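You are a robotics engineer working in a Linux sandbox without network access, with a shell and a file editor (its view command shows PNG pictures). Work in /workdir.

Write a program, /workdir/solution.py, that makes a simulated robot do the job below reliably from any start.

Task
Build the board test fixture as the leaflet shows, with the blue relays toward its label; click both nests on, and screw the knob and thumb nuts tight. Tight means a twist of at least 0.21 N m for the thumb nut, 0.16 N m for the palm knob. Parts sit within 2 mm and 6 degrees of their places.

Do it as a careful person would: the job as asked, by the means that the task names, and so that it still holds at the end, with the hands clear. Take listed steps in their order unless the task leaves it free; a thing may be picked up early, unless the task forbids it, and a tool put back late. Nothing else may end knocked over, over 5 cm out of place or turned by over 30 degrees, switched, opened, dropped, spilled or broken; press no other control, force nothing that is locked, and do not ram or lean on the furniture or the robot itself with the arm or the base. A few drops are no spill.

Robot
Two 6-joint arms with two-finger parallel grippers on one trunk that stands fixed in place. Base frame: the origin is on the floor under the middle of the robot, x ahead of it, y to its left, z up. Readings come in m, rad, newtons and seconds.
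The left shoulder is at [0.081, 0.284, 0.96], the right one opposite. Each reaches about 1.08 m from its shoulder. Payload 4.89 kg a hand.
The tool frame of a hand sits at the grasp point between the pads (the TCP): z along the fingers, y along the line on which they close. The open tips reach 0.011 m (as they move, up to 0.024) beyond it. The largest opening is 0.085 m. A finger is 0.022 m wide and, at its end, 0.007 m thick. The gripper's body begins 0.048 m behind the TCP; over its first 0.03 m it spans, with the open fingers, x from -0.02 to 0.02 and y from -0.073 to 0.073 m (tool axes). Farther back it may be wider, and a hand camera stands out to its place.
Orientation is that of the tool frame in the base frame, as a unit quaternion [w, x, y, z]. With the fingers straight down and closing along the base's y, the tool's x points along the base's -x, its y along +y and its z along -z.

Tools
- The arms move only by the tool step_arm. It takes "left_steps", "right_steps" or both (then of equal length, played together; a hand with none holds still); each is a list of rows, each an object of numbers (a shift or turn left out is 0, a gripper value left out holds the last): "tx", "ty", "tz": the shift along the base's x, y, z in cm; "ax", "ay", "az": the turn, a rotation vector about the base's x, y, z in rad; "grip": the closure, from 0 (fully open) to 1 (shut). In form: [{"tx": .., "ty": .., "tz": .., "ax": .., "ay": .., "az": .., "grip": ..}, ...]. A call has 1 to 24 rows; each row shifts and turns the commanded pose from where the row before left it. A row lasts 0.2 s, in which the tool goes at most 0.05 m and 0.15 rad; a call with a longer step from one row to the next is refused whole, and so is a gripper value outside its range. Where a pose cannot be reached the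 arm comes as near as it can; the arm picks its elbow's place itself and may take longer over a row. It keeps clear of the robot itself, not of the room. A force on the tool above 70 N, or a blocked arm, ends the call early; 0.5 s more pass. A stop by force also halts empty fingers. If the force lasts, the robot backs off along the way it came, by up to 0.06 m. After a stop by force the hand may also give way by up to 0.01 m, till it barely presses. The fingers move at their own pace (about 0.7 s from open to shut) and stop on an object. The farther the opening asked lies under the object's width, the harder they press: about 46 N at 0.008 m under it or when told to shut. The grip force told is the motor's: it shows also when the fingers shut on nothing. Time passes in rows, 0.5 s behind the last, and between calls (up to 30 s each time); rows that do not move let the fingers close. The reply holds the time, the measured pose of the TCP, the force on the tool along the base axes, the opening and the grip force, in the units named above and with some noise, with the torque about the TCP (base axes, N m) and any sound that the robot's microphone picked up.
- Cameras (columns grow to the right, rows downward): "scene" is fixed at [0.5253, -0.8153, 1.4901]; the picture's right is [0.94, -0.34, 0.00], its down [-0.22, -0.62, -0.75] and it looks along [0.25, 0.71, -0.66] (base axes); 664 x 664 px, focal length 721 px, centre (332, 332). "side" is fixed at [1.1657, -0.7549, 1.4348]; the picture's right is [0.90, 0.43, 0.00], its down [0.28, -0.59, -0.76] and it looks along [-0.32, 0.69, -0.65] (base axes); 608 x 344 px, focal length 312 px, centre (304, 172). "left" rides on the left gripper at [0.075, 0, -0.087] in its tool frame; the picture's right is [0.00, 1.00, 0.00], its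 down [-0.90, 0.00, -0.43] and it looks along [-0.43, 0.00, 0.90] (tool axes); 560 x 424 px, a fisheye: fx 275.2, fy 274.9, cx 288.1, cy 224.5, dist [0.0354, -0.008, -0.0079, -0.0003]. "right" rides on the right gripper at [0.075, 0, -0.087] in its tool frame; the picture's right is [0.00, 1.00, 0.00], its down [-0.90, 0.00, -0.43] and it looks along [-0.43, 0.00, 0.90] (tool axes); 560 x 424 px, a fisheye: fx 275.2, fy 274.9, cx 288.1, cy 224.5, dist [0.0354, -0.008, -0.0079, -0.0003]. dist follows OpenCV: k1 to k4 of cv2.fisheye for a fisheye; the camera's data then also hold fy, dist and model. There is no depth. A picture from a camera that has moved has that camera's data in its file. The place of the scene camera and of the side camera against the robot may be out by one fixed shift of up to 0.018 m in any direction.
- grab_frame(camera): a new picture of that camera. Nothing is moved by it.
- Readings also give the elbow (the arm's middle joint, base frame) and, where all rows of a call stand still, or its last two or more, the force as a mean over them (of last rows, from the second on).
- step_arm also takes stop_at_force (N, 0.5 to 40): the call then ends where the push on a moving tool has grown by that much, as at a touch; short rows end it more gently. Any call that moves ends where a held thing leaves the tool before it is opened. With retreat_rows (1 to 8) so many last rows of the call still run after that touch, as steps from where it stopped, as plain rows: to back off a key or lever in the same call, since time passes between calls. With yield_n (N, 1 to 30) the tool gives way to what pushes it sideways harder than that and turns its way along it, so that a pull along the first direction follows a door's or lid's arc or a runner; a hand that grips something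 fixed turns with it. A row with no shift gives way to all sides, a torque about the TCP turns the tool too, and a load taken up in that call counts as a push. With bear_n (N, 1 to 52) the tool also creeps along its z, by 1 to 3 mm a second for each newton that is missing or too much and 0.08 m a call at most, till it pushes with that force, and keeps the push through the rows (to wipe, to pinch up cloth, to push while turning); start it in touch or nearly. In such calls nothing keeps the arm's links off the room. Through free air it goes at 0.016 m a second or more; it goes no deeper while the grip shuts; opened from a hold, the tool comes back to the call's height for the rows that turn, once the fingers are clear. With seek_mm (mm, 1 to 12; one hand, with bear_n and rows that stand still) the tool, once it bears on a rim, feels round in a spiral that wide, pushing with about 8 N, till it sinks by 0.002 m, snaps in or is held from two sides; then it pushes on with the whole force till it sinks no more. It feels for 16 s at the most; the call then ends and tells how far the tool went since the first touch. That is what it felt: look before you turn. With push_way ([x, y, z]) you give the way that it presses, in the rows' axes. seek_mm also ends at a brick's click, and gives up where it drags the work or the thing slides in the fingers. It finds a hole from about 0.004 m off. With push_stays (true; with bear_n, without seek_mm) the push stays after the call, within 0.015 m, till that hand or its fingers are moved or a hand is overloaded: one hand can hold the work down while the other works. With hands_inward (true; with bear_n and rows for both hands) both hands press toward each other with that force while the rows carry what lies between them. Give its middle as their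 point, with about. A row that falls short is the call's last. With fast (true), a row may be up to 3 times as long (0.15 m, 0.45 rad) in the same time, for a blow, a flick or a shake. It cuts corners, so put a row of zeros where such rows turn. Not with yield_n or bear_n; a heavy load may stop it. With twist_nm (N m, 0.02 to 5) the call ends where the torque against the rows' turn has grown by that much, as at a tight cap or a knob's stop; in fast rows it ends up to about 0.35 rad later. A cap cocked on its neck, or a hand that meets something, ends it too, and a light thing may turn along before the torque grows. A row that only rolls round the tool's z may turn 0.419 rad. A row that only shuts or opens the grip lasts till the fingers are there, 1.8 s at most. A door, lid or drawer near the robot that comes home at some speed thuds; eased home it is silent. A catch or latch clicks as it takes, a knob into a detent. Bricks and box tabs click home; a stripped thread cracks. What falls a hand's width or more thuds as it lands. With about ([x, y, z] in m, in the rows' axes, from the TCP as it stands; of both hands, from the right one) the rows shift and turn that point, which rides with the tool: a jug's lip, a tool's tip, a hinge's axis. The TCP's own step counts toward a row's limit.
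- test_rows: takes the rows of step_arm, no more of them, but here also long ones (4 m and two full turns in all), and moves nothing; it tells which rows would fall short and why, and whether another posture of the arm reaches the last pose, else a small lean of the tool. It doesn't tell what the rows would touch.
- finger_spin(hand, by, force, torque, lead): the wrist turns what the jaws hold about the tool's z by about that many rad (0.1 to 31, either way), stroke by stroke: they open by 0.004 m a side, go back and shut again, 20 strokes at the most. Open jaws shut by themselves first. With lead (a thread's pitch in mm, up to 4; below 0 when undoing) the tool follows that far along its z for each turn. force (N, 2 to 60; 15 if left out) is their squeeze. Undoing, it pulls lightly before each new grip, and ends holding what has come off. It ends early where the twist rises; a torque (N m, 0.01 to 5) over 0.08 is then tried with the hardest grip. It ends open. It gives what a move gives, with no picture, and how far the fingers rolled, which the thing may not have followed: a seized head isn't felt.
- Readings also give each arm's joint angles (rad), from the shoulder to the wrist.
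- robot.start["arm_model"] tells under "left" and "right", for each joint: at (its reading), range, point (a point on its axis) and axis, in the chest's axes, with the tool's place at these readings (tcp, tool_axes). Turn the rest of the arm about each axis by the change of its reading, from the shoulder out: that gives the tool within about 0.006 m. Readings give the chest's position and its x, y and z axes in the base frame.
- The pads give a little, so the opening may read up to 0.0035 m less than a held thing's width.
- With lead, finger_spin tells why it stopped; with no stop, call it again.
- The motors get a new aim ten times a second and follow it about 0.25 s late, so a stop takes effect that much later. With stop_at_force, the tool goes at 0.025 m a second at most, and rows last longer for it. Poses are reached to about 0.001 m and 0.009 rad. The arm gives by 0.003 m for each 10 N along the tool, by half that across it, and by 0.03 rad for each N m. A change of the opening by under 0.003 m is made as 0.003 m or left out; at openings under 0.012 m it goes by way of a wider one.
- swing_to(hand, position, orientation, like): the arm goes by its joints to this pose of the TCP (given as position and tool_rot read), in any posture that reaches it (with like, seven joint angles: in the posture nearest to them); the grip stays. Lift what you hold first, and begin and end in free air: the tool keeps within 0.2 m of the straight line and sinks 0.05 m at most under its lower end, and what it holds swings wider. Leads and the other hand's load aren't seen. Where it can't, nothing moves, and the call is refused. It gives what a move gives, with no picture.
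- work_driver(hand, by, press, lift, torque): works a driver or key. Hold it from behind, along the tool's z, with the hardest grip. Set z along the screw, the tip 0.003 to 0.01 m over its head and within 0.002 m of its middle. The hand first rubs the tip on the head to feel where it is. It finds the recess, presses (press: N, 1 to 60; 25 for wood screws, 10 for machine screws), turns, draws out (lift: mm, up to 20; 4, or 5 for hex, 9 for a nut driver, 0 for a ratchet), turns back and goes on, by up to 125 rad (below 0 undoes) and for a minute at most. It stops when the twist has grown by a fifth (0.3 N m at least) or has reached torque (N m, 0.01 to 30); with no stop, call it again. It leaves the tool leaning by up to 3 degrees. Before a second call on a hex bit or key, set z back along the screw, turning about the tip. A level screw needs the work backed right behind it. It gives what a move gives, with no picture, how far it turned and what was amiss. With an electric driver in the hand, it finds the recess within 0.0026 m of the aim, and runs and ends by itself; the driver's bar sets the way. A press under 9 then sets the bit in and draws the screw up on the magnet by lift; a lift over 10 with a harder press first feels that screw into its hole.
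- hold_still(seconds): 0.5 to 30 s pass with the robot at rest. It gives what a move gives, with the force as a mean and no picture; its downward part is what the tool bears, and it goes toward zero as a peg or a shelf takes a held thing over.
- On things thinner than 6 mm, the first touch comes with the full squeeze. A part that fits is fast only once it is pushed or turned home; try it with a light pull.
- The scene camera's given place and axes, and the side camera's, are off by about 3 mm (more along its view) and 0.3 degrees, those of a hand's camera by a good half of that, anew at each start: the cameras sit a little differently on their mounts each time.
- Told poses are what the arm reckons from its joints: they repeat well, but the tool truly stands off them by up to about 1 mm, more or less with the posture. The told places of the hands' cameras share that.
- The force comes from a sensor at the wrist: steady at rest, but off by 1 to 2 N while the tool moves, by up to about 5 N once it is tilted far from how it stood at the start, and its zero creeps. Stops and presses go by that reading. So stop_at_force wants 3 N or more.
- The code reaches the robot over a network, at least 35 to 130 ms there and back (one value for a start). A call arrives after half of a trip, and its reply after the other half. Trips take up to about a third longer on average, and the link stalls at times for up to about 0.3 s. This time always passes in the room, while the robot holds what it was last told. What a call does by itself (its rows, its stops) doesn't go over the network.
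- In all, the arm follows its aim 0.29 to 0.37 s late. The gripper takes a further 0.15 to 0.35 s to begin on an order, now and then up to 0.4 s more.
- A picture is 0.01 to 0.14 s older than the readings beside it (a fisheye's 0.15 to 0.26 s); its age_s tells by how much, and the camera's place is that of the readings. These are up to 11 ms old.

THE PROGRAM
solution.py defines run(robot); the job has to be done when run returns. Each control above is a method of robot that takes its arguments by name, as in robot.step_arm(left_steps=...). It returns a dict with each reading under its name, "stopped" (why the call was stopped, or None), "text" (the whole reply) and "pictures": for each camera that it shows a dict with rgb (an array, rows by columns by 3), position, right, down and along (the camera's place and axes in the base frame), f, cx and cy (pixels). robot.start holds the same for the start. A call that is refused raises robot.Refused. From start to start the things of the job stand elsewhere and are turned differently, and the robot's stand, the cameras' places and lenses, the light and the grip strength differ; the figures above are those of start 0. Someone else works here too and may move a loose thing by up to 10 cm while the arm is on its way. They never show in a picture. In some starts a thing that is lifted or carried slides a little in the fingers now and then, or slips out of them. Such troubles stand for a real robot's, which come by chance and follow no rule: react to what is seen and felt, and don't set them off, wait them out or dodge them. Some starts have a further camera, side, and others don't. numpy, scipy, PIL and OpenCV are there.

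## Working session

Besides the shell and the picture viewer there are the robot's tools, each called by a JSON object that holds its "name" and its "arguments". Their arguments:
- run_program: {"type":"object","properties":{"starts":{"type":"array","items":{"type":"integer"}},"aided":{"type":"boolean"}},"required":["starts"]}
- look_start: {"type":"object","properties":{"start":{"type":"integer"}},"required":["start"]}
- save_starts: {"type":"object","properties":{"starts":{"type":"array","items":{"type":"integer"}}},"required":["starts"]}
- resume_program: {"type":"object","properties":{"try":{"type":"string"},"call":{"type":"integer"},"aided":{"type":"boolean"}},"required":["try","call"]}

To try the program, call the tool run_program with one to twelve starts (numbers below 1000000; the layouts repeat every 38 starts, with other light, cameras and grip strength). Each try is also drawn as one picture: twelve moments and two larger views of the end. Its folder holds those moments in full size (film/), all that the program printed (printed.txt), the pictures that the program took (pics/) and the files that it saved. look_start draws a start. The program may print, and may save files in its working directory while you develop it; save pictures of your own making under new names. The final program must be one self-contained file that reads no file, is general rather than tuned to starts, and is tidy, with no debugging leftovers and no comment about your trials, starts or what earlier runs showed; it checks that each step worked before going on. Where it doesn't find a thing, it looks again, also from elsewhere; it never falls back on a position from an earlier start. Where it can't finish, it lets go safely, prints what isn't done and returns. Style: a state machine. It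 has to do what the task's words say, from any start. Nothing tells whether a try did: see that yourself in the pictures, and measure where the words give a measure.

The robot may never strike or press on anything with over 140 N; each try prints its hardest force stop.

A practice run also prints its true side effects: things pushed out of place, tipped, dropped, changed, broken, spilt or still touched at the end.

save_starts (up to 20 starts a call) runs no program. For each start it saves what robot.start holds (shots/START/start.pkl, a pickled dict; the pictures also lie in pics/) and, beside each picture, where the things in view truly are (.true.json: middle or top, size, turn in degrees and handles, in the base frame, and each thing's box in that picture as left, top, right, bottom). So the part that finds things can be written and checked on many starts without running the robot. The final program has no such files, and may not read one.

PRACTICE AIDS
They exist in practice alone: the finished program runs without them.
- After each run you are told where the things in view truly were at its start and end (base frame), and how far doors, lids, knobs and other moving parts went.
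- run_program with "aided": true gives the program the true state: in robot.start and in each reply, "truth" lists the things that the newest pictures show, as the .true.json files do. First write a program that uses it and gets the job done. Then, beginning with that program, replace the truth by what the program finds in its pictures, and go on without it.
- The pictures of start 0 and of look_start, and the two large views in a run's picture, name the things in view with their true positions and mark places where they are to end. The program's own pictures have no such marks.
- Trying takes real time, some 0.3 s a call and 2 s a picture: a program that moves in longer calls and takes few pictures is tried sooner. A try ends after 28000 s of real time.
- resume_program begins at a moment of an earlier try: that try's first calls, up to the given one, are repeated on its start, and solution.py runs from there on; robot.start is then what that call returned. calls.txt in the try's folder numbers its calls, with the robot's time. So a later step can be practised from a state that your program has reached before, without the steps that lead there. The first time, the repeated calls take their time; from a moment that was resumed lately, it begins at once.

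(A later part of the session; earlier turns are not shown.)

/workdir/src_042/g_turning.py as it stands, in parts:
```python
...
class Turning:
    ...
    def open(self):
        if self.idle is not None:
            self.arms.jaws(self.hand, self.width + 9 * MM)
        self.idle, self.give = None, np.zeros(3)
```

```bash
cd /workdir && cat src/b3_kinds.py && cat src/b2_parts.py
```

```text
# ---------------------------------------------------------------- what is known of each kind of thing

ROUND = 24


class Grip:
    """Two opposite faces of a part, and how far below their middle the finger tips go; given in mm."""

    def __init__(self, middle, axis, width, breadth, height, depth):
        self.middle, self.axis, self.width, self.depth = np.multiply(middle, MM), axis, width * MM, depth * MM
        steps = np.linspace(-0.5, 0.5, 9) * MM
        up = Y if axis is Z else Z
        self.face = self.middle + grid(steps * breadth, steps * height) @ [np.cross(axis, up), up]


@dataclass(eq=False)
class Kind:
    """A kind of thing and its seats in the base's axes, in mm.

    Counted up from its seat, a part meets it at lead_in, stands at rest until it is pushed or
    turned home, and may be let go at drop to slide the remaining way.
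    """
    name: str
    shape: Shape
    paints: tuple
    symmetry: int
    places: tuple = ((0, 0),)
    level: float = 0
    lead_in: float = 0
    rest: float = 0
    drop: float = 0
    grips: tuple = ()
    reversible: bool = False
    clicks: bool = False
    twist: float = 0

    def seats(self):
        return [shift(np.array([*place, self.level]) * MM) for place in self.places]

    def spins(self):
        return [turn(Z * 2 * np.pi * k / self.symmetry) for k in range(self.symmetry)]

    def ends(self, pose):
        """A pose and, if either end may be up, the same with the ends swapped."""
        swapped = pose @ turned_over(2 * self.shape.middle[2])
        return [end for end in (pose, swapped) if end[2, 2] > -0.3] if self.reversible else [pose]

    def seated(self, seat, pose):
        """Whether a pose is on a seat, or as near to it as such a part stands before it is driven home."""
        shifts, turns = np.array([(2, 2, 2 + 1.5 * self.rest), (6, 6, 181 if self.symmetry == ROUND else 8)])
        return (np.abs(gap(seat, pose)) < np.r_[shifts * MM, turns * DEG]).all()

    @property
    def long(self):
        return bool(self.grips) and self.shape.radius > 0.06

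    def attitudes(self):
        """The ways in which such a thing may lie, upright ones first."""
        if not self.grips:
            tips = [0 * X]
        elif self.long:
            tips = [0 * X, 30 * X, 60 * X, 85 * X, 25 * Y]
        elif self.symmetry == ROUND:
            tips = [Y * angle for angle in (0, 25, 60, 90, 110, 180)[:4 if self.reversible else 6]]
        else:
            tips = [angle * axis for angle in (35, 80, 105, 150) for axis in (X, Y, -X, -Y)[:4 // self.symmetry]]
            tips = [0 * X, 180 * X, *tips]
        return [turn(Z * yaw * DEG) @ turn(tip * DEG) for tip in tips
                for yaw in range(0, 360 if tip.sum() % 180 else 360 // self.symmetry, 15)]


def plate_grips(width):
    return (*(Grip((x, 0, 4), Y, width, 16, 8, 8) for x in (0, 20, -20, 42, -42)),
            *(Grip((x, width / 2 - 5, 4), Z, 8, 16, 10, 9) for x in (0, 42, -42)))


FIXTURE = Kind("base", BASE, ("slate", "white"), 1)
STANDS = (Kind("rack", RACK, ("cream",), 2), Kind("tray", TRAY, ("cream",), 1))
STEPS = (
    Kind("relay board", BOARD, ("green", "blue", "orange"), 1, level=20, lead_in=7,
         grips=(Grip((0, -8, 11), X, 35, 14, 11, 6.5), Grip((0, 0.65, 8), Y, 38.7, 16, 7, 4),
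                Grip((0, 0, 0.8), X, 76, 16, 1.6, 4))),
    Kind("pillar", PILLAR, ("brass",), ROUND, CORNERS, level=10, lead_in=7, reversible=True,
         grips=(Grip((0, 0, 26), Y, 13, 2, 14, 7.5), Grip((0, 0, 20), Z, 40, 4, 4, 9))),
    Kind("probe plate", PROBE_PLATE, ("orange",), 2, level=43, lead_in=60,
         grips=plate_grips(58)),
    Kind("probe block", BLOCK, ("beige",), 2, WINDOWS, level=41, lead_in=10, drop=3,
         grips=(Grip((0, 0, 14.5), X, 20, 12, 5, 3.5), Grip((0, 0, 14.5), Y, 28, 12, 5, 3.5),
                Grip((0, 0, 4), X, 14, 12, 7, 4), Grip((0, 0, 4), Y, 20, 8, 7, 4),
                Grip((0, 0, 8.5), Z, 17, 12, 16, 9))),
    Kind("nest", NEST, ("blue",), 2, WINDOWS, level=51.3, lead_in=8, rest=1.8, clicks=True,
         grips=(Grip((0, 0, 6.5), Y, 54, 14, 8, 4.5), Grip((0, 0, 6.5), X, 40, 14, 8, 4.5),
                Grip((15, 0, 5.35), Z, 10.7, 8, 14, 9), Grip((0, 22, 5.35), Z, 10.7, 14, 8, 9))),
    Kind("sleeve", SLEEVE, ("red",), ROUND, POSTS, level=51, lead_in=52, drop=10, reversible=True,
         grips=(Grip((0, 0, 22), Y, 20, 2, 14, 8), Grip((0, 0, 15), Z, 30, 16, 16, 9))),
    Kind("press plate", PRESS_PLATE, ("metal",), 2, level=81, lead_in=22,
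         grips=plate_grips(40)),
    Kind("presser pin", PIN, ("white",), ROUND, WINDOWS, level=67, lead_in=22, drop=10,
         grips=(Grip((0, 0, 27.5), Y, 14, 2, 7, 4.5), Grip((0, 0, 11), Y, 7, 2, 10, 6),
                Grip((0, 0, 16), Z, 32, 4, 4, 9))),
    Kind("palm knob", KNOB, ("green",), ROUND, level=89, lead_in=11, rest=6.5, twist=0.16,
         grips=(Grip((0, 0, 24), Y, 29.5, 4, 9, 7), Grip((0, 0, 7), Y, 15, 2, 12, 6),
                Grip((0, 0, 16.2), Z, 32.4, 10, 10, 9))),
    Kind("thumb nut", NUT, ("black",), ROUND, POSTS, level=89, lead_in=14, rest=7.3, twist=0.21,
         grips=(Grip((0, 0, 10), Y, 27.5, 4, 9, 7), Grip((0, 0, 7.3), Z, 14.6, 14, 14, 9))),
)
KINDS = {kind.shape: kind for kind in (FIXTURE, *STANDS, *STEPS)}
PLAINEST_FIRST = (PROBE_PLATE, PRESS_PLATE, TRAY, RACK, BOARD, NEST, KNOB, SLEEVE, BLOCK, PILLAR, NUT, PIN)


# ---------------------------------------------------------------- the parts' shapes, in mm

POSTS = ((74, 0), (-74, 0))
PEGS = ((31, 0), (-31, 0))
WINDOWS = ((26, 0), (-26, 0))
CORNERS = ((52, 19), (52, -19), (-52, 19), (-52, -19))

BASE = Shape([box("slate", 190, 100, 3, 17), box("white", 110, 11, 17, 17.2, (0, -41)),
              *(lathe("metal", [(17, 10), (84, 10), (85, 8.4)], at) for at in POSTS),
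              *(lathe("metal", [(85, 7.4), (103, 7.4)], at) for at in POSTS),
              *(lathe("brass", [(17, 8), (20, 8)], at) for at in PEGS),
              *(lathe("brass", [(20, 4), (26, 3)], at, 8) for at in PEGS)],
             [circle(6.5, 17, at) for at in CORNERS])
BOARD = Shape([box("green", 76, 44, 0, 1.6), box("orange", 40, 9, 1.6, 12, (0, 15.5)),
               *(box("blue", 15, 19.4, 1.6, 16.6, (x, -9)) for x in (10, -10))],
              [circle(4.6, 1.6, at) for at in PEGS])
PILLAR = Shape([lathe("brass", [(7, 13.86), (33, 13.86)], sides=6),
                lathe("brass", [(0, 3.8), (2, 6), (7, 6)], sides=12),
                lathe("brass", [(33, 6), (38, 6), (40, 3.8)], sides=12)])
PROBE_PLATE = Shape([box("orange", 170, 58, 0, 8)],
                    [*(circle(10.6, 8, at) for at in POSTS), *(circle(6.7, 8, at) for at in CORNERS),
                     *(rectangle(14.4, 20.4, 8, at) for at in WINDOWS)])
BLOCK = Shape([box("beige", 20, 28, 10, 17), box("beige", 14, 20, 0, 10)])
NEST = Shape(hollow_box("blue", 40, 54, 0, 8, 20.7, 28.8) + hollow_box("blue", 40, 54, 8, 10.7, 25.7, 45.7))
SLEEVE = Shape([lathe("red", [(0, 20), (30, 20)])], [circle(10.6, 30)])
STUD = lathe("metal", [(8, 6), (19, 6)])
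PRESS_PLATE = Shape([box("metal", 170, 40, 0, 8), STUD],
                    [*(circle(10.6, 8, at) for at in POSTS), *(circle(7.4, 8, at) for at in WINDOWS)])
PIN = Shape([lathe("white", [(22, 14), (31.1, 14), (32, 12.2)]), lathe("white", [(0, 4), (5, 7), (22, 7)], sides=12)])
KNOB = Shape([lathe("green", [(19, 30), (28.4, 30), (31.4, 22), (32.4, 10)], sides=12),
              lathe("green", [(0, 15), (19, 15)])])
NUT = Shape([lathe("black", [(4.5, 28), (14.6, 28)], sides=12), lathe("black", [(0, 16), (4.5, 16)])],
            [circle(8.4, 14.6)])

RACK = Shape([box("cream", 200, 100, 0, 19)])
TRAY = Shape([box("cream", 150, 252, 0, 5.5, (0, -94)), box("cream", 48, 24, 5.5, 16, (0, -181.5)),
              *(box("cream", 10, 154, 5.5, 20, (x, -45)) for x in (42, -42))])
LEAFLET = Shape([Solid([rectangle(420, 180, 0, (0, 90)), rectangle(420, 6, 258, (0, 152))], "print")])
```

```bash
cd /workdir && d=runs/042_start296 && ls $d/keep | grep png | awk -F_ '$1>=425 && $1<=600' | tr '\n' ' '; echo; sed -n 1,3p $d/calls.txt | cut -c1-300; grep -n grab_frame $d/calls.txt | tail -32 | cut -c1-80; cat dev/stub.py; sed -n 1,80p dev/harness.py
```

```text
425_right.png 428_left.png 430_left.png 436_right.png 442_right.png 445_right.png 450_right.png 453_right.png 456_right.png 458_right.png 460_right.png 464_right.png 470_right.png 473_right.png 482_right.png 540_right.png 544_left.png 547_left.png 553_right.png 559_right.png 562_right.png 570_left.png 599_left.png 
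1 3.2 s step_arm
2 3.3 s grab_frame
3 3.5 s grab_frame
385:385 706.4 s grab_frame
390:390 719.5 s grab_frame
396:396 729.7 s grab_frame
399:399 733.5 s grab_frame
404:404 741.6 s grab_frame
407:407 745.5 s grab_frame
409:409 747.4 s grab_frame
411:411 751.3 s grab_frame
413:413 754.0 s grab_frame
417:417 759.7 s grab_frame
423:423 770.4 s grab_frame
426:426 773.7 s grab_frame
434:434 789.0 s grab_frame
490:490 913.0 s grab_frame
494:494 924.1 s grab_frame
496:496 926.2 s grab_frame
502:502 940.7 s grab_frame
508:508 951.9 s grab_frame
511:511 955.3 s grab_frame
519:519 973.2 s grab_frame
546:546 1037.0 s grab_frame
550:550 1047.8 s grab_frame
552:552 1049.9 s grab_frame
556:556 1056.4 s grab_frame
562:562 1067.4 s grab_frame
565:565 1070.8 s grab_frame
572:572 1084.9 s grab_frame
594:594 1137.5 s grab_frame
598:598 1148.4 s grab_frame
648:648 1260.7 s grab_frame
701:701 1365.6 s grab_frame
730:730 1409.1 s grab_frame
import os, sys
sys.path.insert(0, '/workdir/dev')
from harness import run, OPT
"""Logs states; used by dev solution.py and for offline replay."""
import lib,time,traceback
from lib import *
from rec import Rec,read
def lean(t): return np.arccos(np.clip(-t[2,2],-1,1))/DEG
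def short(p): return f"{p.hand[0]} c{total_cost(p):.1f} lean{lean(p.pick):.0f}/{lean(p.goal.pose@inverse(p.hold)):.0f} g{(p.opening-p.grip.width)*500:.0f}/{(p.release-p.grip.width)*500:.0f}{' RELAY' if p.goal.seat is None else ''}" if p else 'NONE'
def r1(v): return np.round(v,1).tolist()
OPT={}
STATES='find_bench survey choose search study drag push grasp carry insert push_home release set_down press_on screw check audit follow level tighten slacken recover withdraw'.split()
def snap(J,R,name):
    W=J.world;A=J.arms;P=J.plan
    th=lambda t:t and (t.kind.name,t.pose,t.score,t.sharpness)
    d=dict(n=R.n,state=name,leaflet=W.leaflet,top=W.top,cartons=[b[0].solids[0].rings for b in W.scenery[1:]],things=[th(t) for t in W.things],fitted=[(k.name,p) for k,p in W.fitted],
      part=th(J.part),kind=J.kind and J.kind.name,plan=P and (P.hand,P.grip.__dict__,P.hold,P.pick,P.cost,P.opening,P.goal.__dict__,P.release),
      arms={k:v for k,v in A.__dict__.items() if k not in('robot','reading','told_mounts') and not callable(v)},tm={h:[np.median(v,0)]*5 if v else [] for h,v in A.told_mounts.items()},
      job={k:v for k,v in J.__dict__.items() if k not in('arms','world','kind','part','plan','views') and not callable(v)},views=[getattr(v,'n',0) for v in J.views])
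    with open('snaps.pkl','ab') as f: pickle.dump(d,f)
def snaps(run,start):
    from rec import folder
    f=open(folder(run,start)+'/snaps.pkl','rb');L=[]
    while True:
        try: L.append(pickle.load(f))
        except EOFError: return L
def restore(J,d):
    W=J.world;K={k.name:k for k in KINDS.values()};W.leaflet=d['leaflet'];W.top=d.get('top',W.leaflet@shift(-.13*Y))
    W.scenery=[(LEAFLET,W.leaflet)]+[(Shape([Solid(r/MM,'card')]),d.get('top',W.leaflet)) for r in d['cartons']]
    W.things=[Thing(K[t[0]],*t[1:]) for t in d['things']]
    if d['fitted']:
        W.assemble([(K[k],p) for k,p in d['fitted']])
    J.kind=K.get(d['kind']);t=d['part']
    J.part=t and next((x for x in W.things if np.array_equal(x.pose,t[1])),Thing(K[t[0]],*t[1:]))
    if d['plan']:
        p=d['plan'];g=Grip.__new__(Grip);g.__dict__=p[1];J.plan=Plan(p[0],g,*p[2:6],Goal(**p[6]),p[7])
    J.arms.__dict__.update(d['arms']);J.arms.told_mounts=d['tm'];J.__dict__.update(d['job'])
def at_call(run,start,n,state=None,out=sys.stdout):
    """A Job as it stood at the last state that began at or before call n, on the recorded replies."""
    d=[d for d in snaps(run,start) if d['n']<=n and state in(None,d['state'])][-1]
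    R=Replay(run,start,9999);J=make(R,out);restore(J,d);R.n=d['n']
    J.arms.reading=[r for c,k,r in R.L[:R.n+1] if c!='grab_frame'][-1]
    def view(i,load=()):
        keep=R.n,J.arms.reading;R.n=i-1;J.arms.reading=[r for c,k,r in R.L[:i] if c!='grab_frame'][-1]
        v=J.arms.look(R.L[i][1]['camera'],load);R.n,J.arms.reading=keep;return v
    J.view=view;J.pics=lambda a,b:[i for i in range(a,min(b+1,len(R.L))) if R.L[i][0]=='grab_frame']
    J.views=[view(i) for i in d['views'][-3:] if i];J.state=d['state']
    return J
def make(R,out):
    J=Job(R);t0=time.process_time();T0=time.time()
    def log(*a): print(f'[{R.n}]',*a,file=out,flush=True)
    J.log=log
    def vs(k,pose):
        T=[t for t in getattr(R,'truth',[]) if t['name'].split()[-1]==k.name.split()[-1] and (k.name.split()[-1]!='plate' or t['name']==k.name)];m=apply(pose,k.shape.middle)
        if not T: return ''
        t=min(T,key=lambda t:np.linalg.norm(m-t['centre']));d=(m-t['centre'])*1e3;tilt=np.arccos(np.clip(pose[2,2],-1,1))/DEG
        if np.abs(d).max()>40 and k.name in('nest','thumb nut'): return ''
        if k.reversible and abs(180-tilt-t['tilt'])<abs(tilt-t['tilt']): tilt=180-tilt
        return ('ERR' if np.abs(d).max()>2.5 or abs(tilt-t['tilt'])>4 else 'err')+f"({d[0]:.0f},{d[1]:.0f},{d[2]:.0f};{tilt:.0f}/{t['tilt']})"
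    def wrap(name):
        f=getattr(J,name)
        def g():
            J.state=name
            if isinstance(R,Rec): snap(J,R,name)
            try: n=f()
            except Setback as e: log(name,'SETBACK',e,(J.arms.reading['stopped'] or '')[:90]);raise
            except Exception as e: log(name,'CRASH',traceback.format_exc()[-700:]);raise
            x=''
            if name=='survey': x=[(t.kind.name.split()[-1],round(float(t.score),2)) for t in J.world.things if t.score<CERTAIN],len(J.world.things),r1(J.world.top[:2,3]*1e3)
            if name=='study': x=f'{J.kind.name} {r1(J.part.middle*1e3)} up{J.part.pose[2,2]:.2f} s{J.part.score:.2f} {short(J.plan) if n.__name__=="grasp" else ""} {vs(J.part.kind,J.part.pose)} cpu{time.process_time()-t0:.0f} t{J.arms.reading["time"]:.0f} real{(time.time()-T0)/60:.0f}'
            if name=='choose' and J.kind and J.kind.name==OPT.get('stop'): n=J.withdraw
            if name=='study' and OPT.get('quick') and J.kind.twist: Turning.spin=lambda s,d:s.turn(40,6,.0033);Turning.tighten=lambda s:True
            if name=='choose' and OPT.get('quick') and not J.kind: n=J.withdraw
            if name in('insert','push_home'): x=f'h{J.height_over_goal()*1e3:.1f} clicks{J.arms.clicks}'
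            if x or name in('search','follow','audit','recover','set_down','press_on','push','withdraw','slacken'): log(name,'>',n and n.__name__,x,[(r1(t.middle*1e3),round(float(t.score),2)) for t in J.world.all(J.kind) if t.sharpness<1100 or t.score<.65] if name in('search','follow') else '')
            return n
        g.__name__=name;setattr(J,name,g)
    for s in STATES:
        if hasattr(J,s): wrap(s)
    def after(obj,name,fn):
        f=getattr(obj,name)
        def g(*a,**k):
            b=J.world.base and J.world.base.pose
```

```bash
cd /workdir && d=runs/042_start296 && sed -n 396,491p $d/calls.txt | awk '{printf "%s:%s%s ", $1,$2,($4=="grab_frame"?"G":"")} NF>4{printf "[%s] ", $0}'; echo; ls $d/film; cat $d/keep/482_right.json | head -c 900; echo; cat dev/crop.py; sed -n 80,140p dev/harness.py
```

```text
396:729.7G 397:731.3 398:733.4 399:733.5G 400:735.2 401:738.1 402:739.5 403:741.5 404:741.6G 405:743.8 406:745.4 407:745.5G 408:747.3 409:747.4G 410:751.2 411:751.3G 412:753.9 413:754.0G 414:756.2 415:758.1 416:759.6 417:759.7G 418:762.4 419:763.9 420:766.3 421:767.9 422:770.3 423:770.4G 424:772.0 425:773.6 426:773.7G 427:775.4 428:777.1 429:778.5 430:780.4 431:782.5 432:787.6 433:789.0 434:789.0G 435:791.5 436:792.9 437:796.6 438:798.0 439:801.8 440:803.3 441:807.1 442:808.5 443:812.2 444:813.6 445:817.4 446:818.7 447:822.5 448:823.8 449:827.6 450:828.8 451:832.5 452:833.9 453:835.7 454:837.0 455:838.4 456:839.6 457:840.7 458:841.9 459:843.0 460:844.2 461:845.4 462:848.3 463:851.3 464:853.5 465:854.8 466:860.4 467:864.8 468:866.1 469:869.1 470:872.1 471:875.0 472:878.0 473:879.4 474:884.9 475:889.1 476:890.5 477:893.4 478:896.4 479:898.4 480:899.5 481:901.6 482:902.8 483:904.0 484:905.1 485:906.3 486:907.5 487:909.5 488:910.9 489:912.9 490:913.0G 491:915.0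 
00_0s.png
01_37s.png
02_116s.png
03_168s.png
04_237s.png
05_330s.png
06_513s.png
07_708s.png
08_878s.png
09_1027s.png
10_1273s.png
11_1434s.png
{"position": [0.6791, -0.0236, 0.9872], "right": [0.12, -0.9928, -0.0029], "down": [-0.8934, -0.1093, 0.4357], "along": [-0.4329, -0.0498, -0.9001], "f": 275.2, "cx": 288.1, "cy": 224.5, "fy": 274.9, "dist": [0.0354, -0.008, -0.0079, -0.0003], "model": "fisheye", "age_s": 0.234}
"""crop.py RUN:START x,y,z radius size cols n...: crops of an unrecorded run round a point."""
import sys;sys.path.insert(0,'/workdir/dev')
from harness import *
run,st=sys.argv[1].split(':');C=np.array(eval(sys.argv[2]));r,size,cols=float(sys.argv[3]),int(sys.argv[4]),int(sys.argv[5]);ims=[]
ns=[n for a in sys.argv[6:] for n in (range(int(a.split('-')[0]),int(a.split('-')[-1])+1))]
for v in plain(run,st,ns):
    c=v.project(C);k=r*v.scale(C)
    if v.in_frame(c) and v.scale(C)>1000: ims.append(overlay(v,[],size,box=(*(c-k),*(c+k)),text=str(v.n)))
save(ims,cols);print(len(ims))
            b=J.world.base and J.world.base.pose
            r=f(*a,**k);fn(r,b,*a,**k);return r
        setattr(obj,name,g)
    after(J,'track_base',lambda r,b,*a:log('  base',r and r1(mm(gap(b,r.pose)))))
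    after(J.arms,'bear',lambda r,b,h,f,**k:log('  SEEK' if k else '  bear',f,J.plan and r1(mm(gap(J.over_goal(0),J.arms.tool(h)))),J.arms.reading.get('heard')))
    after(J,'lower',lambda r,b,*a:log('  lower',bool(r),J.plan and r1(mm(gap(J.over_goal(0),J.arms.tool(J.hand))))))
    def sat(r,b,k,seat,V,least):
        W=J.world;O=[(BASE,b),*((d.shape,b@p) for d,p in W.fitted if p is not seat)]
        log('  sits' if r and least>.4 else '  SITS',bool(r),k.name,len(V),round(match(k.shape,b@seat,V,O),2),'empty',[round(float(match(k.shape,b@p,V,W.bodies())),2) for p in W.free_seats(k)],vs(k,b@seat))
    after(J.world,'sits',sat)
    if not hasattr(Turning,'_turn'): Turning._turn,Turning._open=Turning.turn,Turning.open
    def tturn(T,steps,*a,**k):
        r=T._turn(steps,*a,**k);T.__dict__.setdefault('tr',[]).append(('' if steps==1 else '<' if steps==-1 else f'[{steps}{"!"*bool(r)}]')+f'{T.twist()*100:.0f}');J.T=lambda:T;return r
    Turning.turn=tturn
    def rose(r,b,*a):
        T=getattr(J,'T',lambda:None)()
        if T and not OPT.get('quick'): log('  turn',J.state,T.kind.name.split()[-1],f'L{lean(T.poses[0]):.0f} n{T.turned}',' '.join(T.tr[-18:]))
        J.T=lambda:None
    after(J,'rise',rose)
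    after(J.arms,'call',lambda r,b,*a,**k:(J.arms.reading.get('heard') not in(None,'snap') and log('  HEARD',J.arms.reading.get('heard')),[log('  SHORT',J.state,v,x*('leant' in x)) for x,v in J.arms.reading.items() if 'out of reach' in x or 'leant' in x]))
    after(J.arms,'look',lambda r,*a:setattr(r,'n',R.n))
    if not hasattr(lib,'_sih'): lib._sih=lib.seen_in_hand
    lib.seen_in_hand=lib._sih
    after(lib,'seen_in_hand',lambda r,b,k,h,v,o:log('  hold',r1(mm(gap(h,r))),round(match(k.shape,v.tool@r,[v],o),2),vs(k,v.tool@r)))
    return J
def run(robot):
    for st,o in OPT.get('special',{}).items():
        if os.getcwd().endswith(f'_start{st}'): OPT.clear();OPT.update(o);break
    J=make(Rec(robot),open('log.txt','w'));J.log(os.getcwd()[-14:],list(OPT))
    if 'resume' in OPT:
        run,start,n=OPT['resume'];d=[d for d in snaps(run,start) if d['n']==n][0];restore(J,d);J.find_bench=getattr(J,d['state']);J.setbacks=0
    if 'drop' in OPT: sabotage(J,np.random.default_rng(int(robot.start['left_position'][0]*1e4)))
    if 'flip' in OPT: flipper(J,np.random.default_rng(int(robot.start['left_position'][0]*1e4)+1))
    J.run()
    if OPT.get('probe') and J.finished:
        for kind,seat in J.world.fitted[-3:]:
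            J.state='PROBE'
            with J.turning(kind,seat) as T:
                for k in range(9):
                    T.turn(-1)
                    if T.twist()<-.45: break
                T.drive(.45)
def sabotage(J,rng):
    """Dev only: opens the jaws somewhere on a carry, to practise picking dropped parts up."""
    play=J.arms.play;seen={}
    def f(paths,**k):
        key=len(J.world.fitted);h=J.hand
        if J.state=='carry' and J.holding:
            if key not in seen: seen[key]=rng.random()<OPT['drop'].get(J.kind.name,OPT['drop'].get('*',0))
            P=paths[h];far=np.linalg.norm((P[-1]-J.arms.aim[h])[:2,3])
            if seen[key] and far>.015 and (rng.random()<.75 or np.linalg.norm((P[-1]-J.over_goal(0))[:2,3])<.005):
                seen[key]=False;cut=min(rng.integers(1,len(P)-1)+2,24);rows=[J.arms._row(h,p,1) for p in P[:cut]]
                rows[max(len(rows)-3,0)]['grip']=max(0,1-(J.plan.grip.width+.012)/OPEN)
                J.arms.call('step_arm',**{h+'_steps':rows});J.log('  DROP',J.kind.name,r1(J.arms.tool(h)[:3,3]*1e3))
                return J.arms.jaws(h,J.plan.grip.width-.01)
        return play(paths,**k)
    J.arms.play=f
def flipper(J,rng):
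    """Dev only: turns parts upside down on the bench first, to practise righting them."""
    study=J.study;real=lib.bench_goals;left={}
    def bad(W,sp,k,near,r=1):
```

```bash
cd /workdir && cat > solution.py <<'E'
def run(robot):
    print(robot.start["text"][:1200])
    r = robot.grab_frame(camera="right")
    for t in r.get("truth", []):
        if any(w in t["name"] for w in ("pin", "knob", "press")):
            print(t["name"], t.get("centre"), t.get("tilt"), t.get("turn"))
    robot.grab_frame(camera="scene")
E
python3 -c "
from PIL import Image
im=Image.open('runs/042_start296/film/08_878s.png');print(im.size)"
```

```text
(640, 400)
```

{"name": "resume_program", "arguments": {"try": "042_start296", "call": 452, "aided": true}}

```text
start 296: the program ran to its end; ended at 834 s after 2 calls; force stops 0; side effects: jig knob is still touched; picture: runs/043_start296/film.png
truly, at the start (base frame, m): fixture base middle [0.605, -0.032, 0.791], turned 178.0 degrees; relay board middle [0.652, -0.439, 0.748], turned 43.0 degrees; brass pillar middle [0.542, 0.284, 0.76], turned -155.0 degrees; brass pillar middle [0.82, 0.34, 0.76], turned 8.0 degrees; brass pillar middle [0.635, 0.052, 0.76], turned 42.0 degrees; brass pillar middle [0.678, 0.383, 0.76], turned -28.0 degrees; probe plate middle [0.794, -0.274, 0.764], turned -91.0 degrees; press plate middle [0.704, -0.273, 0.769], turned -91.0 degrees; probe block middle [0.577, 0.1, 0.749], turned -66.0 degrees; spring sleeve middle [0.533, 0.184, 0.755], turned 49.0 degrees; presser pin middle [0.755, 0.075, 0.756], turned 103.0 degrees; probe block middle [0.803, -0.02, 0.749], turned -74.0 degrees; spring sleeve middle [0.668, 0.329, 0.755], turned 141.0 degrees; presser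 pin middle [0.774, -0.061, 0.756], turned 90.0 degrees; board nest middle [0.94, 0.38, 0.745], turned -8.0 degrees; thumb nut middle [0.649, -0.145, 0.747], turned -105.0 degrees
truly, at the end (base frame, m): fixture base middle [0.605, -0.032, 0.791], turned 178.0 degrees; relay board middle [0.605, -0.032, 0.768], turned 178.0 degrees; brass pillar middle [0.656, -0.053, 0.77], turned -120.0 degrees; brass pillar middle [0.658, -0.015, 0.77], turned -33.0 degrees; brass pillar middle [0.554, -0.011, 0.77], turned 27.0 degrees; brass pillar middle [0.552, -0.049, 0.77], turned -60.0 degrees; probe plate middle [0.605, -0.032, 0.787], turned 178.0 degrees; press plate middle [0.605, -0.033, 0.83], turned 178.0 degrees; probe block middle [0.631, -0.034, 0.79], turned -2.0 degrees; spring sleeve middle [0.679, -0.035, 0.806], turned 29.0 degrees; presser pin middle [0.579, -0.031, 0.823], turned 151.0 degrees; probe block middle [0.579, -0.031, 0.79], turned -2.0 degrees; spring sleeve middle [0.531, -0.029, 0.806], turned 111.0 degrees; presser pin middle [0.631, -0.034, 0.823], turned 141.0 degrees; board nest middle [0.579, -0.031, 0.797], turned -2.0 degrees; thumb nut middle [0.649, -0.145, 0.747], turned -105.0 degrees
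time: 833.9
left_position: [0.3594, 0.2902, 1.1197]
left_tool_rot: [0.001, 0.002, 1.0, 0.002]
left_wrist_force: [-1.4, -0.2, -0.2]
left_mean force: [-1.38, 0.06, -0.23]
left_wrist_torque: [0.02, -0.21, 0.01]
left_gripper_width: 0.0853
left_grasp_force: 0.2
left_joint angles: [-0.01, -0.473, 0.0, 1.984, 1.511, 1.574, -0.014]
left_elbow: [-0.1329, 0.411, 1.3378]
right_position: [0.6048, -0.0323, 0.8718]
right_tool_rot: [-0.001, 0.998, 0.062, -0.003]
right_wrist_force: [0.4, -0.4, -0.3]
right_mean force: [0.33, -0.38, 0.0]
right_wrist_torque: [0.05, 0.07, -0.01]
right_gripper_width: 0.0295
right_grasp_force: 16.6
right_joint angles: [0.415, 0.553, 0.0, 1.574, 2.124, 1.567, -2.85]
right_elbow: [0.2609, -0.3241, 1.3223]
right joints allow a turn about the tool's z of: [5.76, -0.175]
chest position: [0.0002, 0.0001, 0.9599]
chest axes: [[1.0, 0.0, 0.0], [0.0, 1.0, 0.0], [0.0, 0.0, 1.0]]
press plate [0.605, -0.033, 0.83] 0 None
presser pin [0.579, -0.031, 0.823] 0 None
presser pin [0.631, -0.034, 0.823] 0 None
```

{"name": "resume_program", "arguments": {"try": "042_start296", "call": 478, "aided": true}}

```text
start 296: the program ran to its end; ended at 897 s after 2 calls; force stops 0; side effects: jig knob is still touched; picture: runs/044_start296/film.png
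truly, at the start (base frame, m): fixture base middle [0.605, -0.032, 0.791], turned 178.0 degrees; relay board middle [0.652, -0.439, 0.748], turned 43.0 degrees; brass pillar middle [0.542, 0.284, 0.76], turned -155.0 degrees; brass pillar middle [0.82, 0.34, 0.76], turned 8.0 degrees; brass pillar middle [0.635, 0.052, 0.76], turned 42.0 degrees; brass pillar middle [0.678, 0.383, 0.76], turned -28.0 degrees; probe plate middle [0.794, -0.274, 0.764], turned -91.0 degrees; press plate middle [0.704, -0.273, 0.769], turned -91.0 degrees; probe block middle [0.577, 0.1, 0.749], turned -66.0 degrees; spring sleeve middle [0.533, 0.184, 0.755], turned 49.0 degrees; presser pin middle [0.755, 0.075, 0.756], turned 103.0 degrees; probe block middle [0.803, -0.02, 0.749], turned -74.0 degrees; spring sleeve middle [0.668, 0.329, 0.755], turned 141.0 degrees; presser pin middle [0.774, -0.061, 0.756], turned 90.0 degrees; board nest middle [0.94, 0.38, 0.745], turned -8.0 degrees; thumb nut middle [0.649, -0.145, 0.747], turned -105.0 degrees
truly, at the end (base frame, m): fixture base middle [0.605, -0.032, 0.791], turned 178.0 degrees; relay board middle [0.605, -0.032, 0.768], turned 178.0 degrees; brass pillar middle [0.656, -0.053, 0.77], turned -120.0 degrees; brass pillar middle [0.554, -0.011, 0.77], turned 27.0 degrees; brass pillar middle [0.552, -0.049, 0.77], turned -60.0 degrees; probe plate middle [0.605, -0.032, 0.787], turned 178.0 degrees; press plate middle [0.605, -0.032, 0.832], turned 178.0 degrees; probe block middle [0.631, -0.034, 0.79], turned -2.0 degrees; spring sleeve middle [0.679, -0.035, 0.806], turned 29.0 degrees; presser pin middle [0.579, -0.031, 0.824], turned 143.0 degrees; probe block middle [0.579, -0.031, 0.79], turned -2.0 degrees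; spring sleeve middle [0.531, -0.029, 0.806], turned 112.0 degrees; presser pin middle [0.641, -0.03, 0.818], turned -167.0 degrees; board nest middle [0.579, -0.031, 0.797], turned -2.0 degrees; thumb nut middle [0.649, -0.145, 0.747], turned -105.0 degrees; board nest middle [0.631, -0.033, 0.797], turned -2.0 degrees
time: 896.4
left_position: [0.3594, 0.2902, 1.1197]
left_tool_rot: [0.0, 0.002, 1.0, 0.002]
left_wrist_force: [-1.3, 0.1, -0.5]
left_wrist_torque: [-0.01, -0.2, 0.0]
left_gripper_width: 0.0853
left_grasp_force: 0.1
left_joint angles: [-0.01, -0.473, 0.0, 1.984, 1.511, 1.574, -0.014]
left_elbow: [-0.133, 0.411, 1.3378]
right_position: [0.6041, -0.032, 0.8713]
right_tool_rot: [0.001, -0.233, 0.972, 0.001]
right_wrist_force: [0.6, 0.6, 0.0]
right_wrist_torque: [-0.02, 0.1, 0.01]
right_gripper_width: 0.0295
right_grasp_force: 39.1
right_joint angles: [0.417, 0.55, 0.0, 1.585, 2.138, 1.569, -0.054]
right_elbow: [0.26, -0.324, 1.3219]
right joints allow a turn about the tool's z of: [2.967, -2.967]
chest position: [0.0002, 0.0001, 0.9599]
chest axes: [[1.0, 0.0, 0.0], [0.0, 1.0, 0.0], [0.0, 0.0, 1.0]]
press plate [0.605, -0.032, 0.832] 1 None
presser pin [0.579, -0.031, 0.824] 1 None
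presser pin [0.642, -0.03, 0.818] 5 None
```

```bash
cd /workdir && cat > solution.py <<'E'
def run(robot):
    s = robot.start
    print({k: s[k] for k in s if k.startswith("right_") and "joint" not in k}, s.get("heard"), s.get("stopped"))
    r = robot.grab_frame(camera="right")
    for t in r.get("truth", []):
        if any(w in t["name"] for w in ("pin", "knob", "press")):
            print(t["name"], t.get("centre"), t.get("tilt"))
E
```

```text
(no output)
```

{"name": "resume_program", "arguments": {"try": "042_start296", "call": 467, "aided": true}}

```text
start 296: the program ran to its end; ended at 865 s after 1 calls; force stops 0; side effects: none; picture: runs/045_start296/film.png
truly, at the start (base frame, m): fixture base middle [0.605, -0.032, 0.791], turned 178.0 degrees; relay board middle [0.652, -0.439, 0.748], turned 43.0 degrees; brass pillar middle [0.542, 0.284, 0.76], turned -155.0 degrees; brass pillar middle [0.82, 0.34, 0.76], turned 8.0 degrees; brass pillar middle [0.635, 0.052, 0.76], turned 42.0 degrees; brass pillar middle [0.678, 0.383, 0.76], turned -28.0 degrees; probe plate middle [0.794, -0.274, 0.764], turned -91.0 degrees; press plate middle [0.704, -0.273, 0.769], turned -91.0 degrees; probe block middle [0.577, 0.1, 0.749], turned -66.0 degrees; spring sleeve middle [0.533, 0.184, 0.755], turned 49.0 degrees; presser pin middle [0.755, 0.075, 0.756], turned 103.0 degrees; probe block middle [0.803, -0.02, 0.749], turned -74.0 degrees; spring sleeve middle [0.668, 0.329, 0.755], turned 141.0 degrees; presser pin middle [0.774, -0.061, 0.756], turned 90.0 degrees; board nest middle [0.94, 0.38, 0.745], turned -8.0 degrees; thumb nut middle [0.649, -0.145, 0.747], turned -105.0 degrees
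truly, at the end (base frame, m): fixture base middle [0.605, -0.032, 0.791], turned 178.0 degrees; relay board middle [0.605, -0.032, 0.768], turned 178.0 degrees; brass pillar middle [0.656, -0.053, 0.77], turned -120.0 degrees; brass pillar middle [0.554, -0.011, 0.77], turned 27.0 degrees; brass pillar middle [0.552, -0.049, 0.77], turned -60.0 degrees; probe plate middle [0.605, -0.032, 0.787], turned 178.0 degrees; press plate middle [0.605, -0.032, 0.83], turned 178.0 degrees; probe block middle [0.631, -0.034, 0.79], turned -2.0 degrees; spring sleeve middle [0.679, -0.035, 0.806], turned 29.0 degrees; presser pin middle [0.579, -0.031, 0.823], turned 143.0 degrees; probe block middle [0.579, -0.031, 0.79], turned -2.0 degrees; spring sleeve middle [0.531, -0.029, 0.806], turned 111.0 degrees; presser pin middle [0.631, -0.033, 0.823], turned 147.0 degrees; board nest middle [0.579, -0.031, 0.797], turned -2.0 degrees; thumb nut middle [0.649, -0.145, 0.747], turned -105.0 degrees; board nest middle [0.631, -0.033, 0.797], turned -2.0 degrees
{'right_position': [0.6048, -0.0322, 0.871], 'right_tool_rot': [0.0, 0.998, 0.062, -0.001], 'right_wrist_force': [0.6, 0.4, 0.0], 'right_wrist_torque': [-0.04, 0.11, -0.01], 'right_gripper_width': 0.0382, 'right_grasp_force': 0.0, 'right_elbow': [0.261, -0.323, 1.3219]} None None
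press plate [0.605, -0.032, 0.83] 0
presser pin [0.579, -0.031, 0.823] 0
presser pin [0.631, -0.033, 0.823] 0
```

{"name": "resume_program", "arguments": {"try": "042_start296", "call": 472, "aided": true}}

```text
start 296: the program ran to its end; ended at 878 s after 1 calls; force stops 0; side effects: jig knob is still touched; picture: runs/046_start296/film.png
truly, at the start (base frame, m): fixture base middle [0.605, -0.032, 0.791], turned 178.0 degrees; relay board middle [0.652, -0.439, 0.748], turned 43.0 degrees; brass pillar middle [0.542, 0.284, 0.76], turned -155.0 degrees; brass pillar middle [0.82, 0.34, 0.76], turned 8.0 degrees; brass pillar middle [0.635, 0.052, 0.76], turned 42.0 degrees; brass pillar middle [0.678, 0.383, 0.76], turned -28.0 degrees; probe plate middle [0.794, -0.274, 0.764], turned -91.0 degrees; press plate middle [0.704, -0.273, 0.769], turned -91.0 degrees; probe block middle [0.577, 0.1, 0.749], turned -66.0 degrees; spring sleeve middle [0.533, 0.184, 0.755], turned 49.0 degrees; presser pin middle [0.755, 0.075, 0.756], turned 103.0 degrees; probe block middle [0.803, -0.02, 0.749], turned -74.0 degrees; spring sleeve middle [0.668, 0.329, 0.755], turned 141.0 degrees; presser pin middle [0.774, -0.061, 0.756], turned 90.0 degrees; board nest middle [0.94, 0.38, 0.745], turned -8.0 degrees; thumb nut middle [0.649, -0.145, 0.747], turned -105.0 degrees
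truly, at the end (base frame, m): fixture base middle [0.605, -0.032, 0.791], turned 178.0 degrees; relay board middle [0.605, -0.032, 0.768], turned 178.0 degrees; brass pillar middle [0.656, -0.053, 0.77], turned -120.0 degrees; brass pillar middle [0.658, -0.015, 0.77], turned -33.0 degrees; brass pillar middle [0.554, -0.011, 0.77], turned 27.0 degrees; brass pillar middle [0.552, -0.049, 0.77], turned -60.0 degrees; probe plate middle [0.605, -0.032, 0.787], turned 178.0 degrees; press plate middle [0.605, -0.033, 0.831], turned 178.0 degrees; probe block middle [0.631, -0.034, 0.79], turned -2.0 degrees; spring sleeve middle [0.679, -0.035, 0.806], turned 29.0 degrees; presser pin middle [0.579, -0.032, 0.824], turned 144.0 degrees; probe block middle [0.579, -0.031, 0.79], turned -2.0 degrees; spring sleeve middle [0.531, -0.029, 0.806], turned 111.0 degrees; presser pin middle [0.63, -0.033, 0.824], turned 145.0 degrees; board nest middle [0.579, -0.031, 0.797], turned -2.0 degrees; thumb nut middle [0.649, -0.145, 0.747], turned -105.0 degrees
{'right_position': [0.6046, -0.0324, 0.8708], 'right_tool_rot': [-0.002, 0.92, 0.391, 0.001], 'right_wrist_force': [4.2, 2.0, -0.1], 'right_wrist_torque': [0.03, 0.05, 0.02], 'right_gripper_width': 0.0299, 'right_grasp_force': 41.6, 'right_elbow': [0.261, -0.324, 1.3219]} None None
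press plate [0.605, -0.033, 0.831] 1
presser pin [0.579, -0.032, 0.824] 1
presser pin [0.63, -0.033, 0.824] 1
```

{"name": "resume_program", "arguments": {"try": "042_start296", "call": 475, "aided": true}}

```text
start 296: the program ran to its end; ended at 889 s after 1 calls; force stops 0; side effects: none; picture: runs/047_start296/film.png
truly, at the start (base frame, m): fixture base middle [0.605, -0.032, 0.791], turned 178.0 degrees; relay board middle [0.652, -0.439, 0.748], turned 43.0 degrees; brass pillar middle [0.542, 0.284, 0.76], turned -155.0 degrees; brass pillar middle [0.82, 0.34, 0.76], turned 8.0 degrees; brass pillar middle [0.635, 0.052, 0.76], turned 42.0 degrees; brass pillar middle [0.678, 0.383, 0.76], turned -28.0 degrees; probe plate middle [0.794, -0.274, 0.764], turned -91.0 degrees; press plate middle [0.704, -0.273, 0.769], turned -91.0 degrees; probe block middle [0.577, 0.1, 0.749], turned -66.0 degrees; spring sleeve middle [0.533, 0.184, 0.755], turned 49.0 degrees; presser pin middle [0.755, 0.075, 0.756], turned 103.0 degrees; probe block middle [0.803, -0.02, 0.749], turned -74.0 degrees; spring sleeve middle [0.668, 0.329, 0.755], turned 141.0 degrees; presser pin middle [0.774, -0.061, 0.756], turned 90.0 degrees; board nest middle [0.94, 0.38, 0.745], turned -8.0 degrees; thumb nut middle [0.649, -0.145, 0.747], turned -105.0 degrees
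truly, at the end (base frame, m): fixture base middle [0.605, -0.032, 0.791], turned 178.0 degrees; relay board middle [0.605, -0.032, 0.768], turned 178.0 degrees; brass pillar middle [0.656, -0.053, 0.77], turned -120.0 degrees; brass pillar middle [0.554, -0.011, 0.77], turned 27.0 degrees; brass pillar middle [0.552, -0.049, 0.77], turned -60.0 degrees; probe plate middle [0.605, -0.032, 0.787], turned 178.0 degrees; press plate middle [0.605, -0.032, 0.83], turned 178.0 degrees; probe block middle [0.631, -0.034, 0.79], turned -2.0 degrees; spring sleeve middle [0.679, -0.035, 0.806], turned 29.0 degrees; presser pin middle [0.579, -0.032, 0.823], turned 144.0 degrees; probe block middle [0.579, -0.031, 0.79], turned -2.0 degrees; spring sleeve middle [0.531, -0.029, 0.806], turned 111.0 degrees; presser pin middle [0.631, -0.033, 0.823], turned 149.0 degrees; board nest middle [0.579, -0.031, 0.797], turned -2.0 degrees; thumb nut middle [0.649, -0.145, 0.747], turned -105.0 degrees; board nest middle [0.631, -0.033, 0.797], turned -2.0 degrees
{'right_position': [0.6047, -0.0319, 0.8708], 'right_tool_rot': [-0.002, 0.998, 0.064, -0.002], 'right_wrist_force': [0.6, -0.6, 0.5], 'right_wrist_torque': [0.09, 0.1, -0.01], 'right_gripper_width': 0.0385, 'right_grasp_force': 0.0, 'right_elbow': [0.261, -0.324, 1.3219]} None None
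press plate [0.605, -0.032, 0.83] 0
presser pin [0.579, -0.032, 0.823] 0
presser pin [0.631, -0.033, 0.823] 0
```

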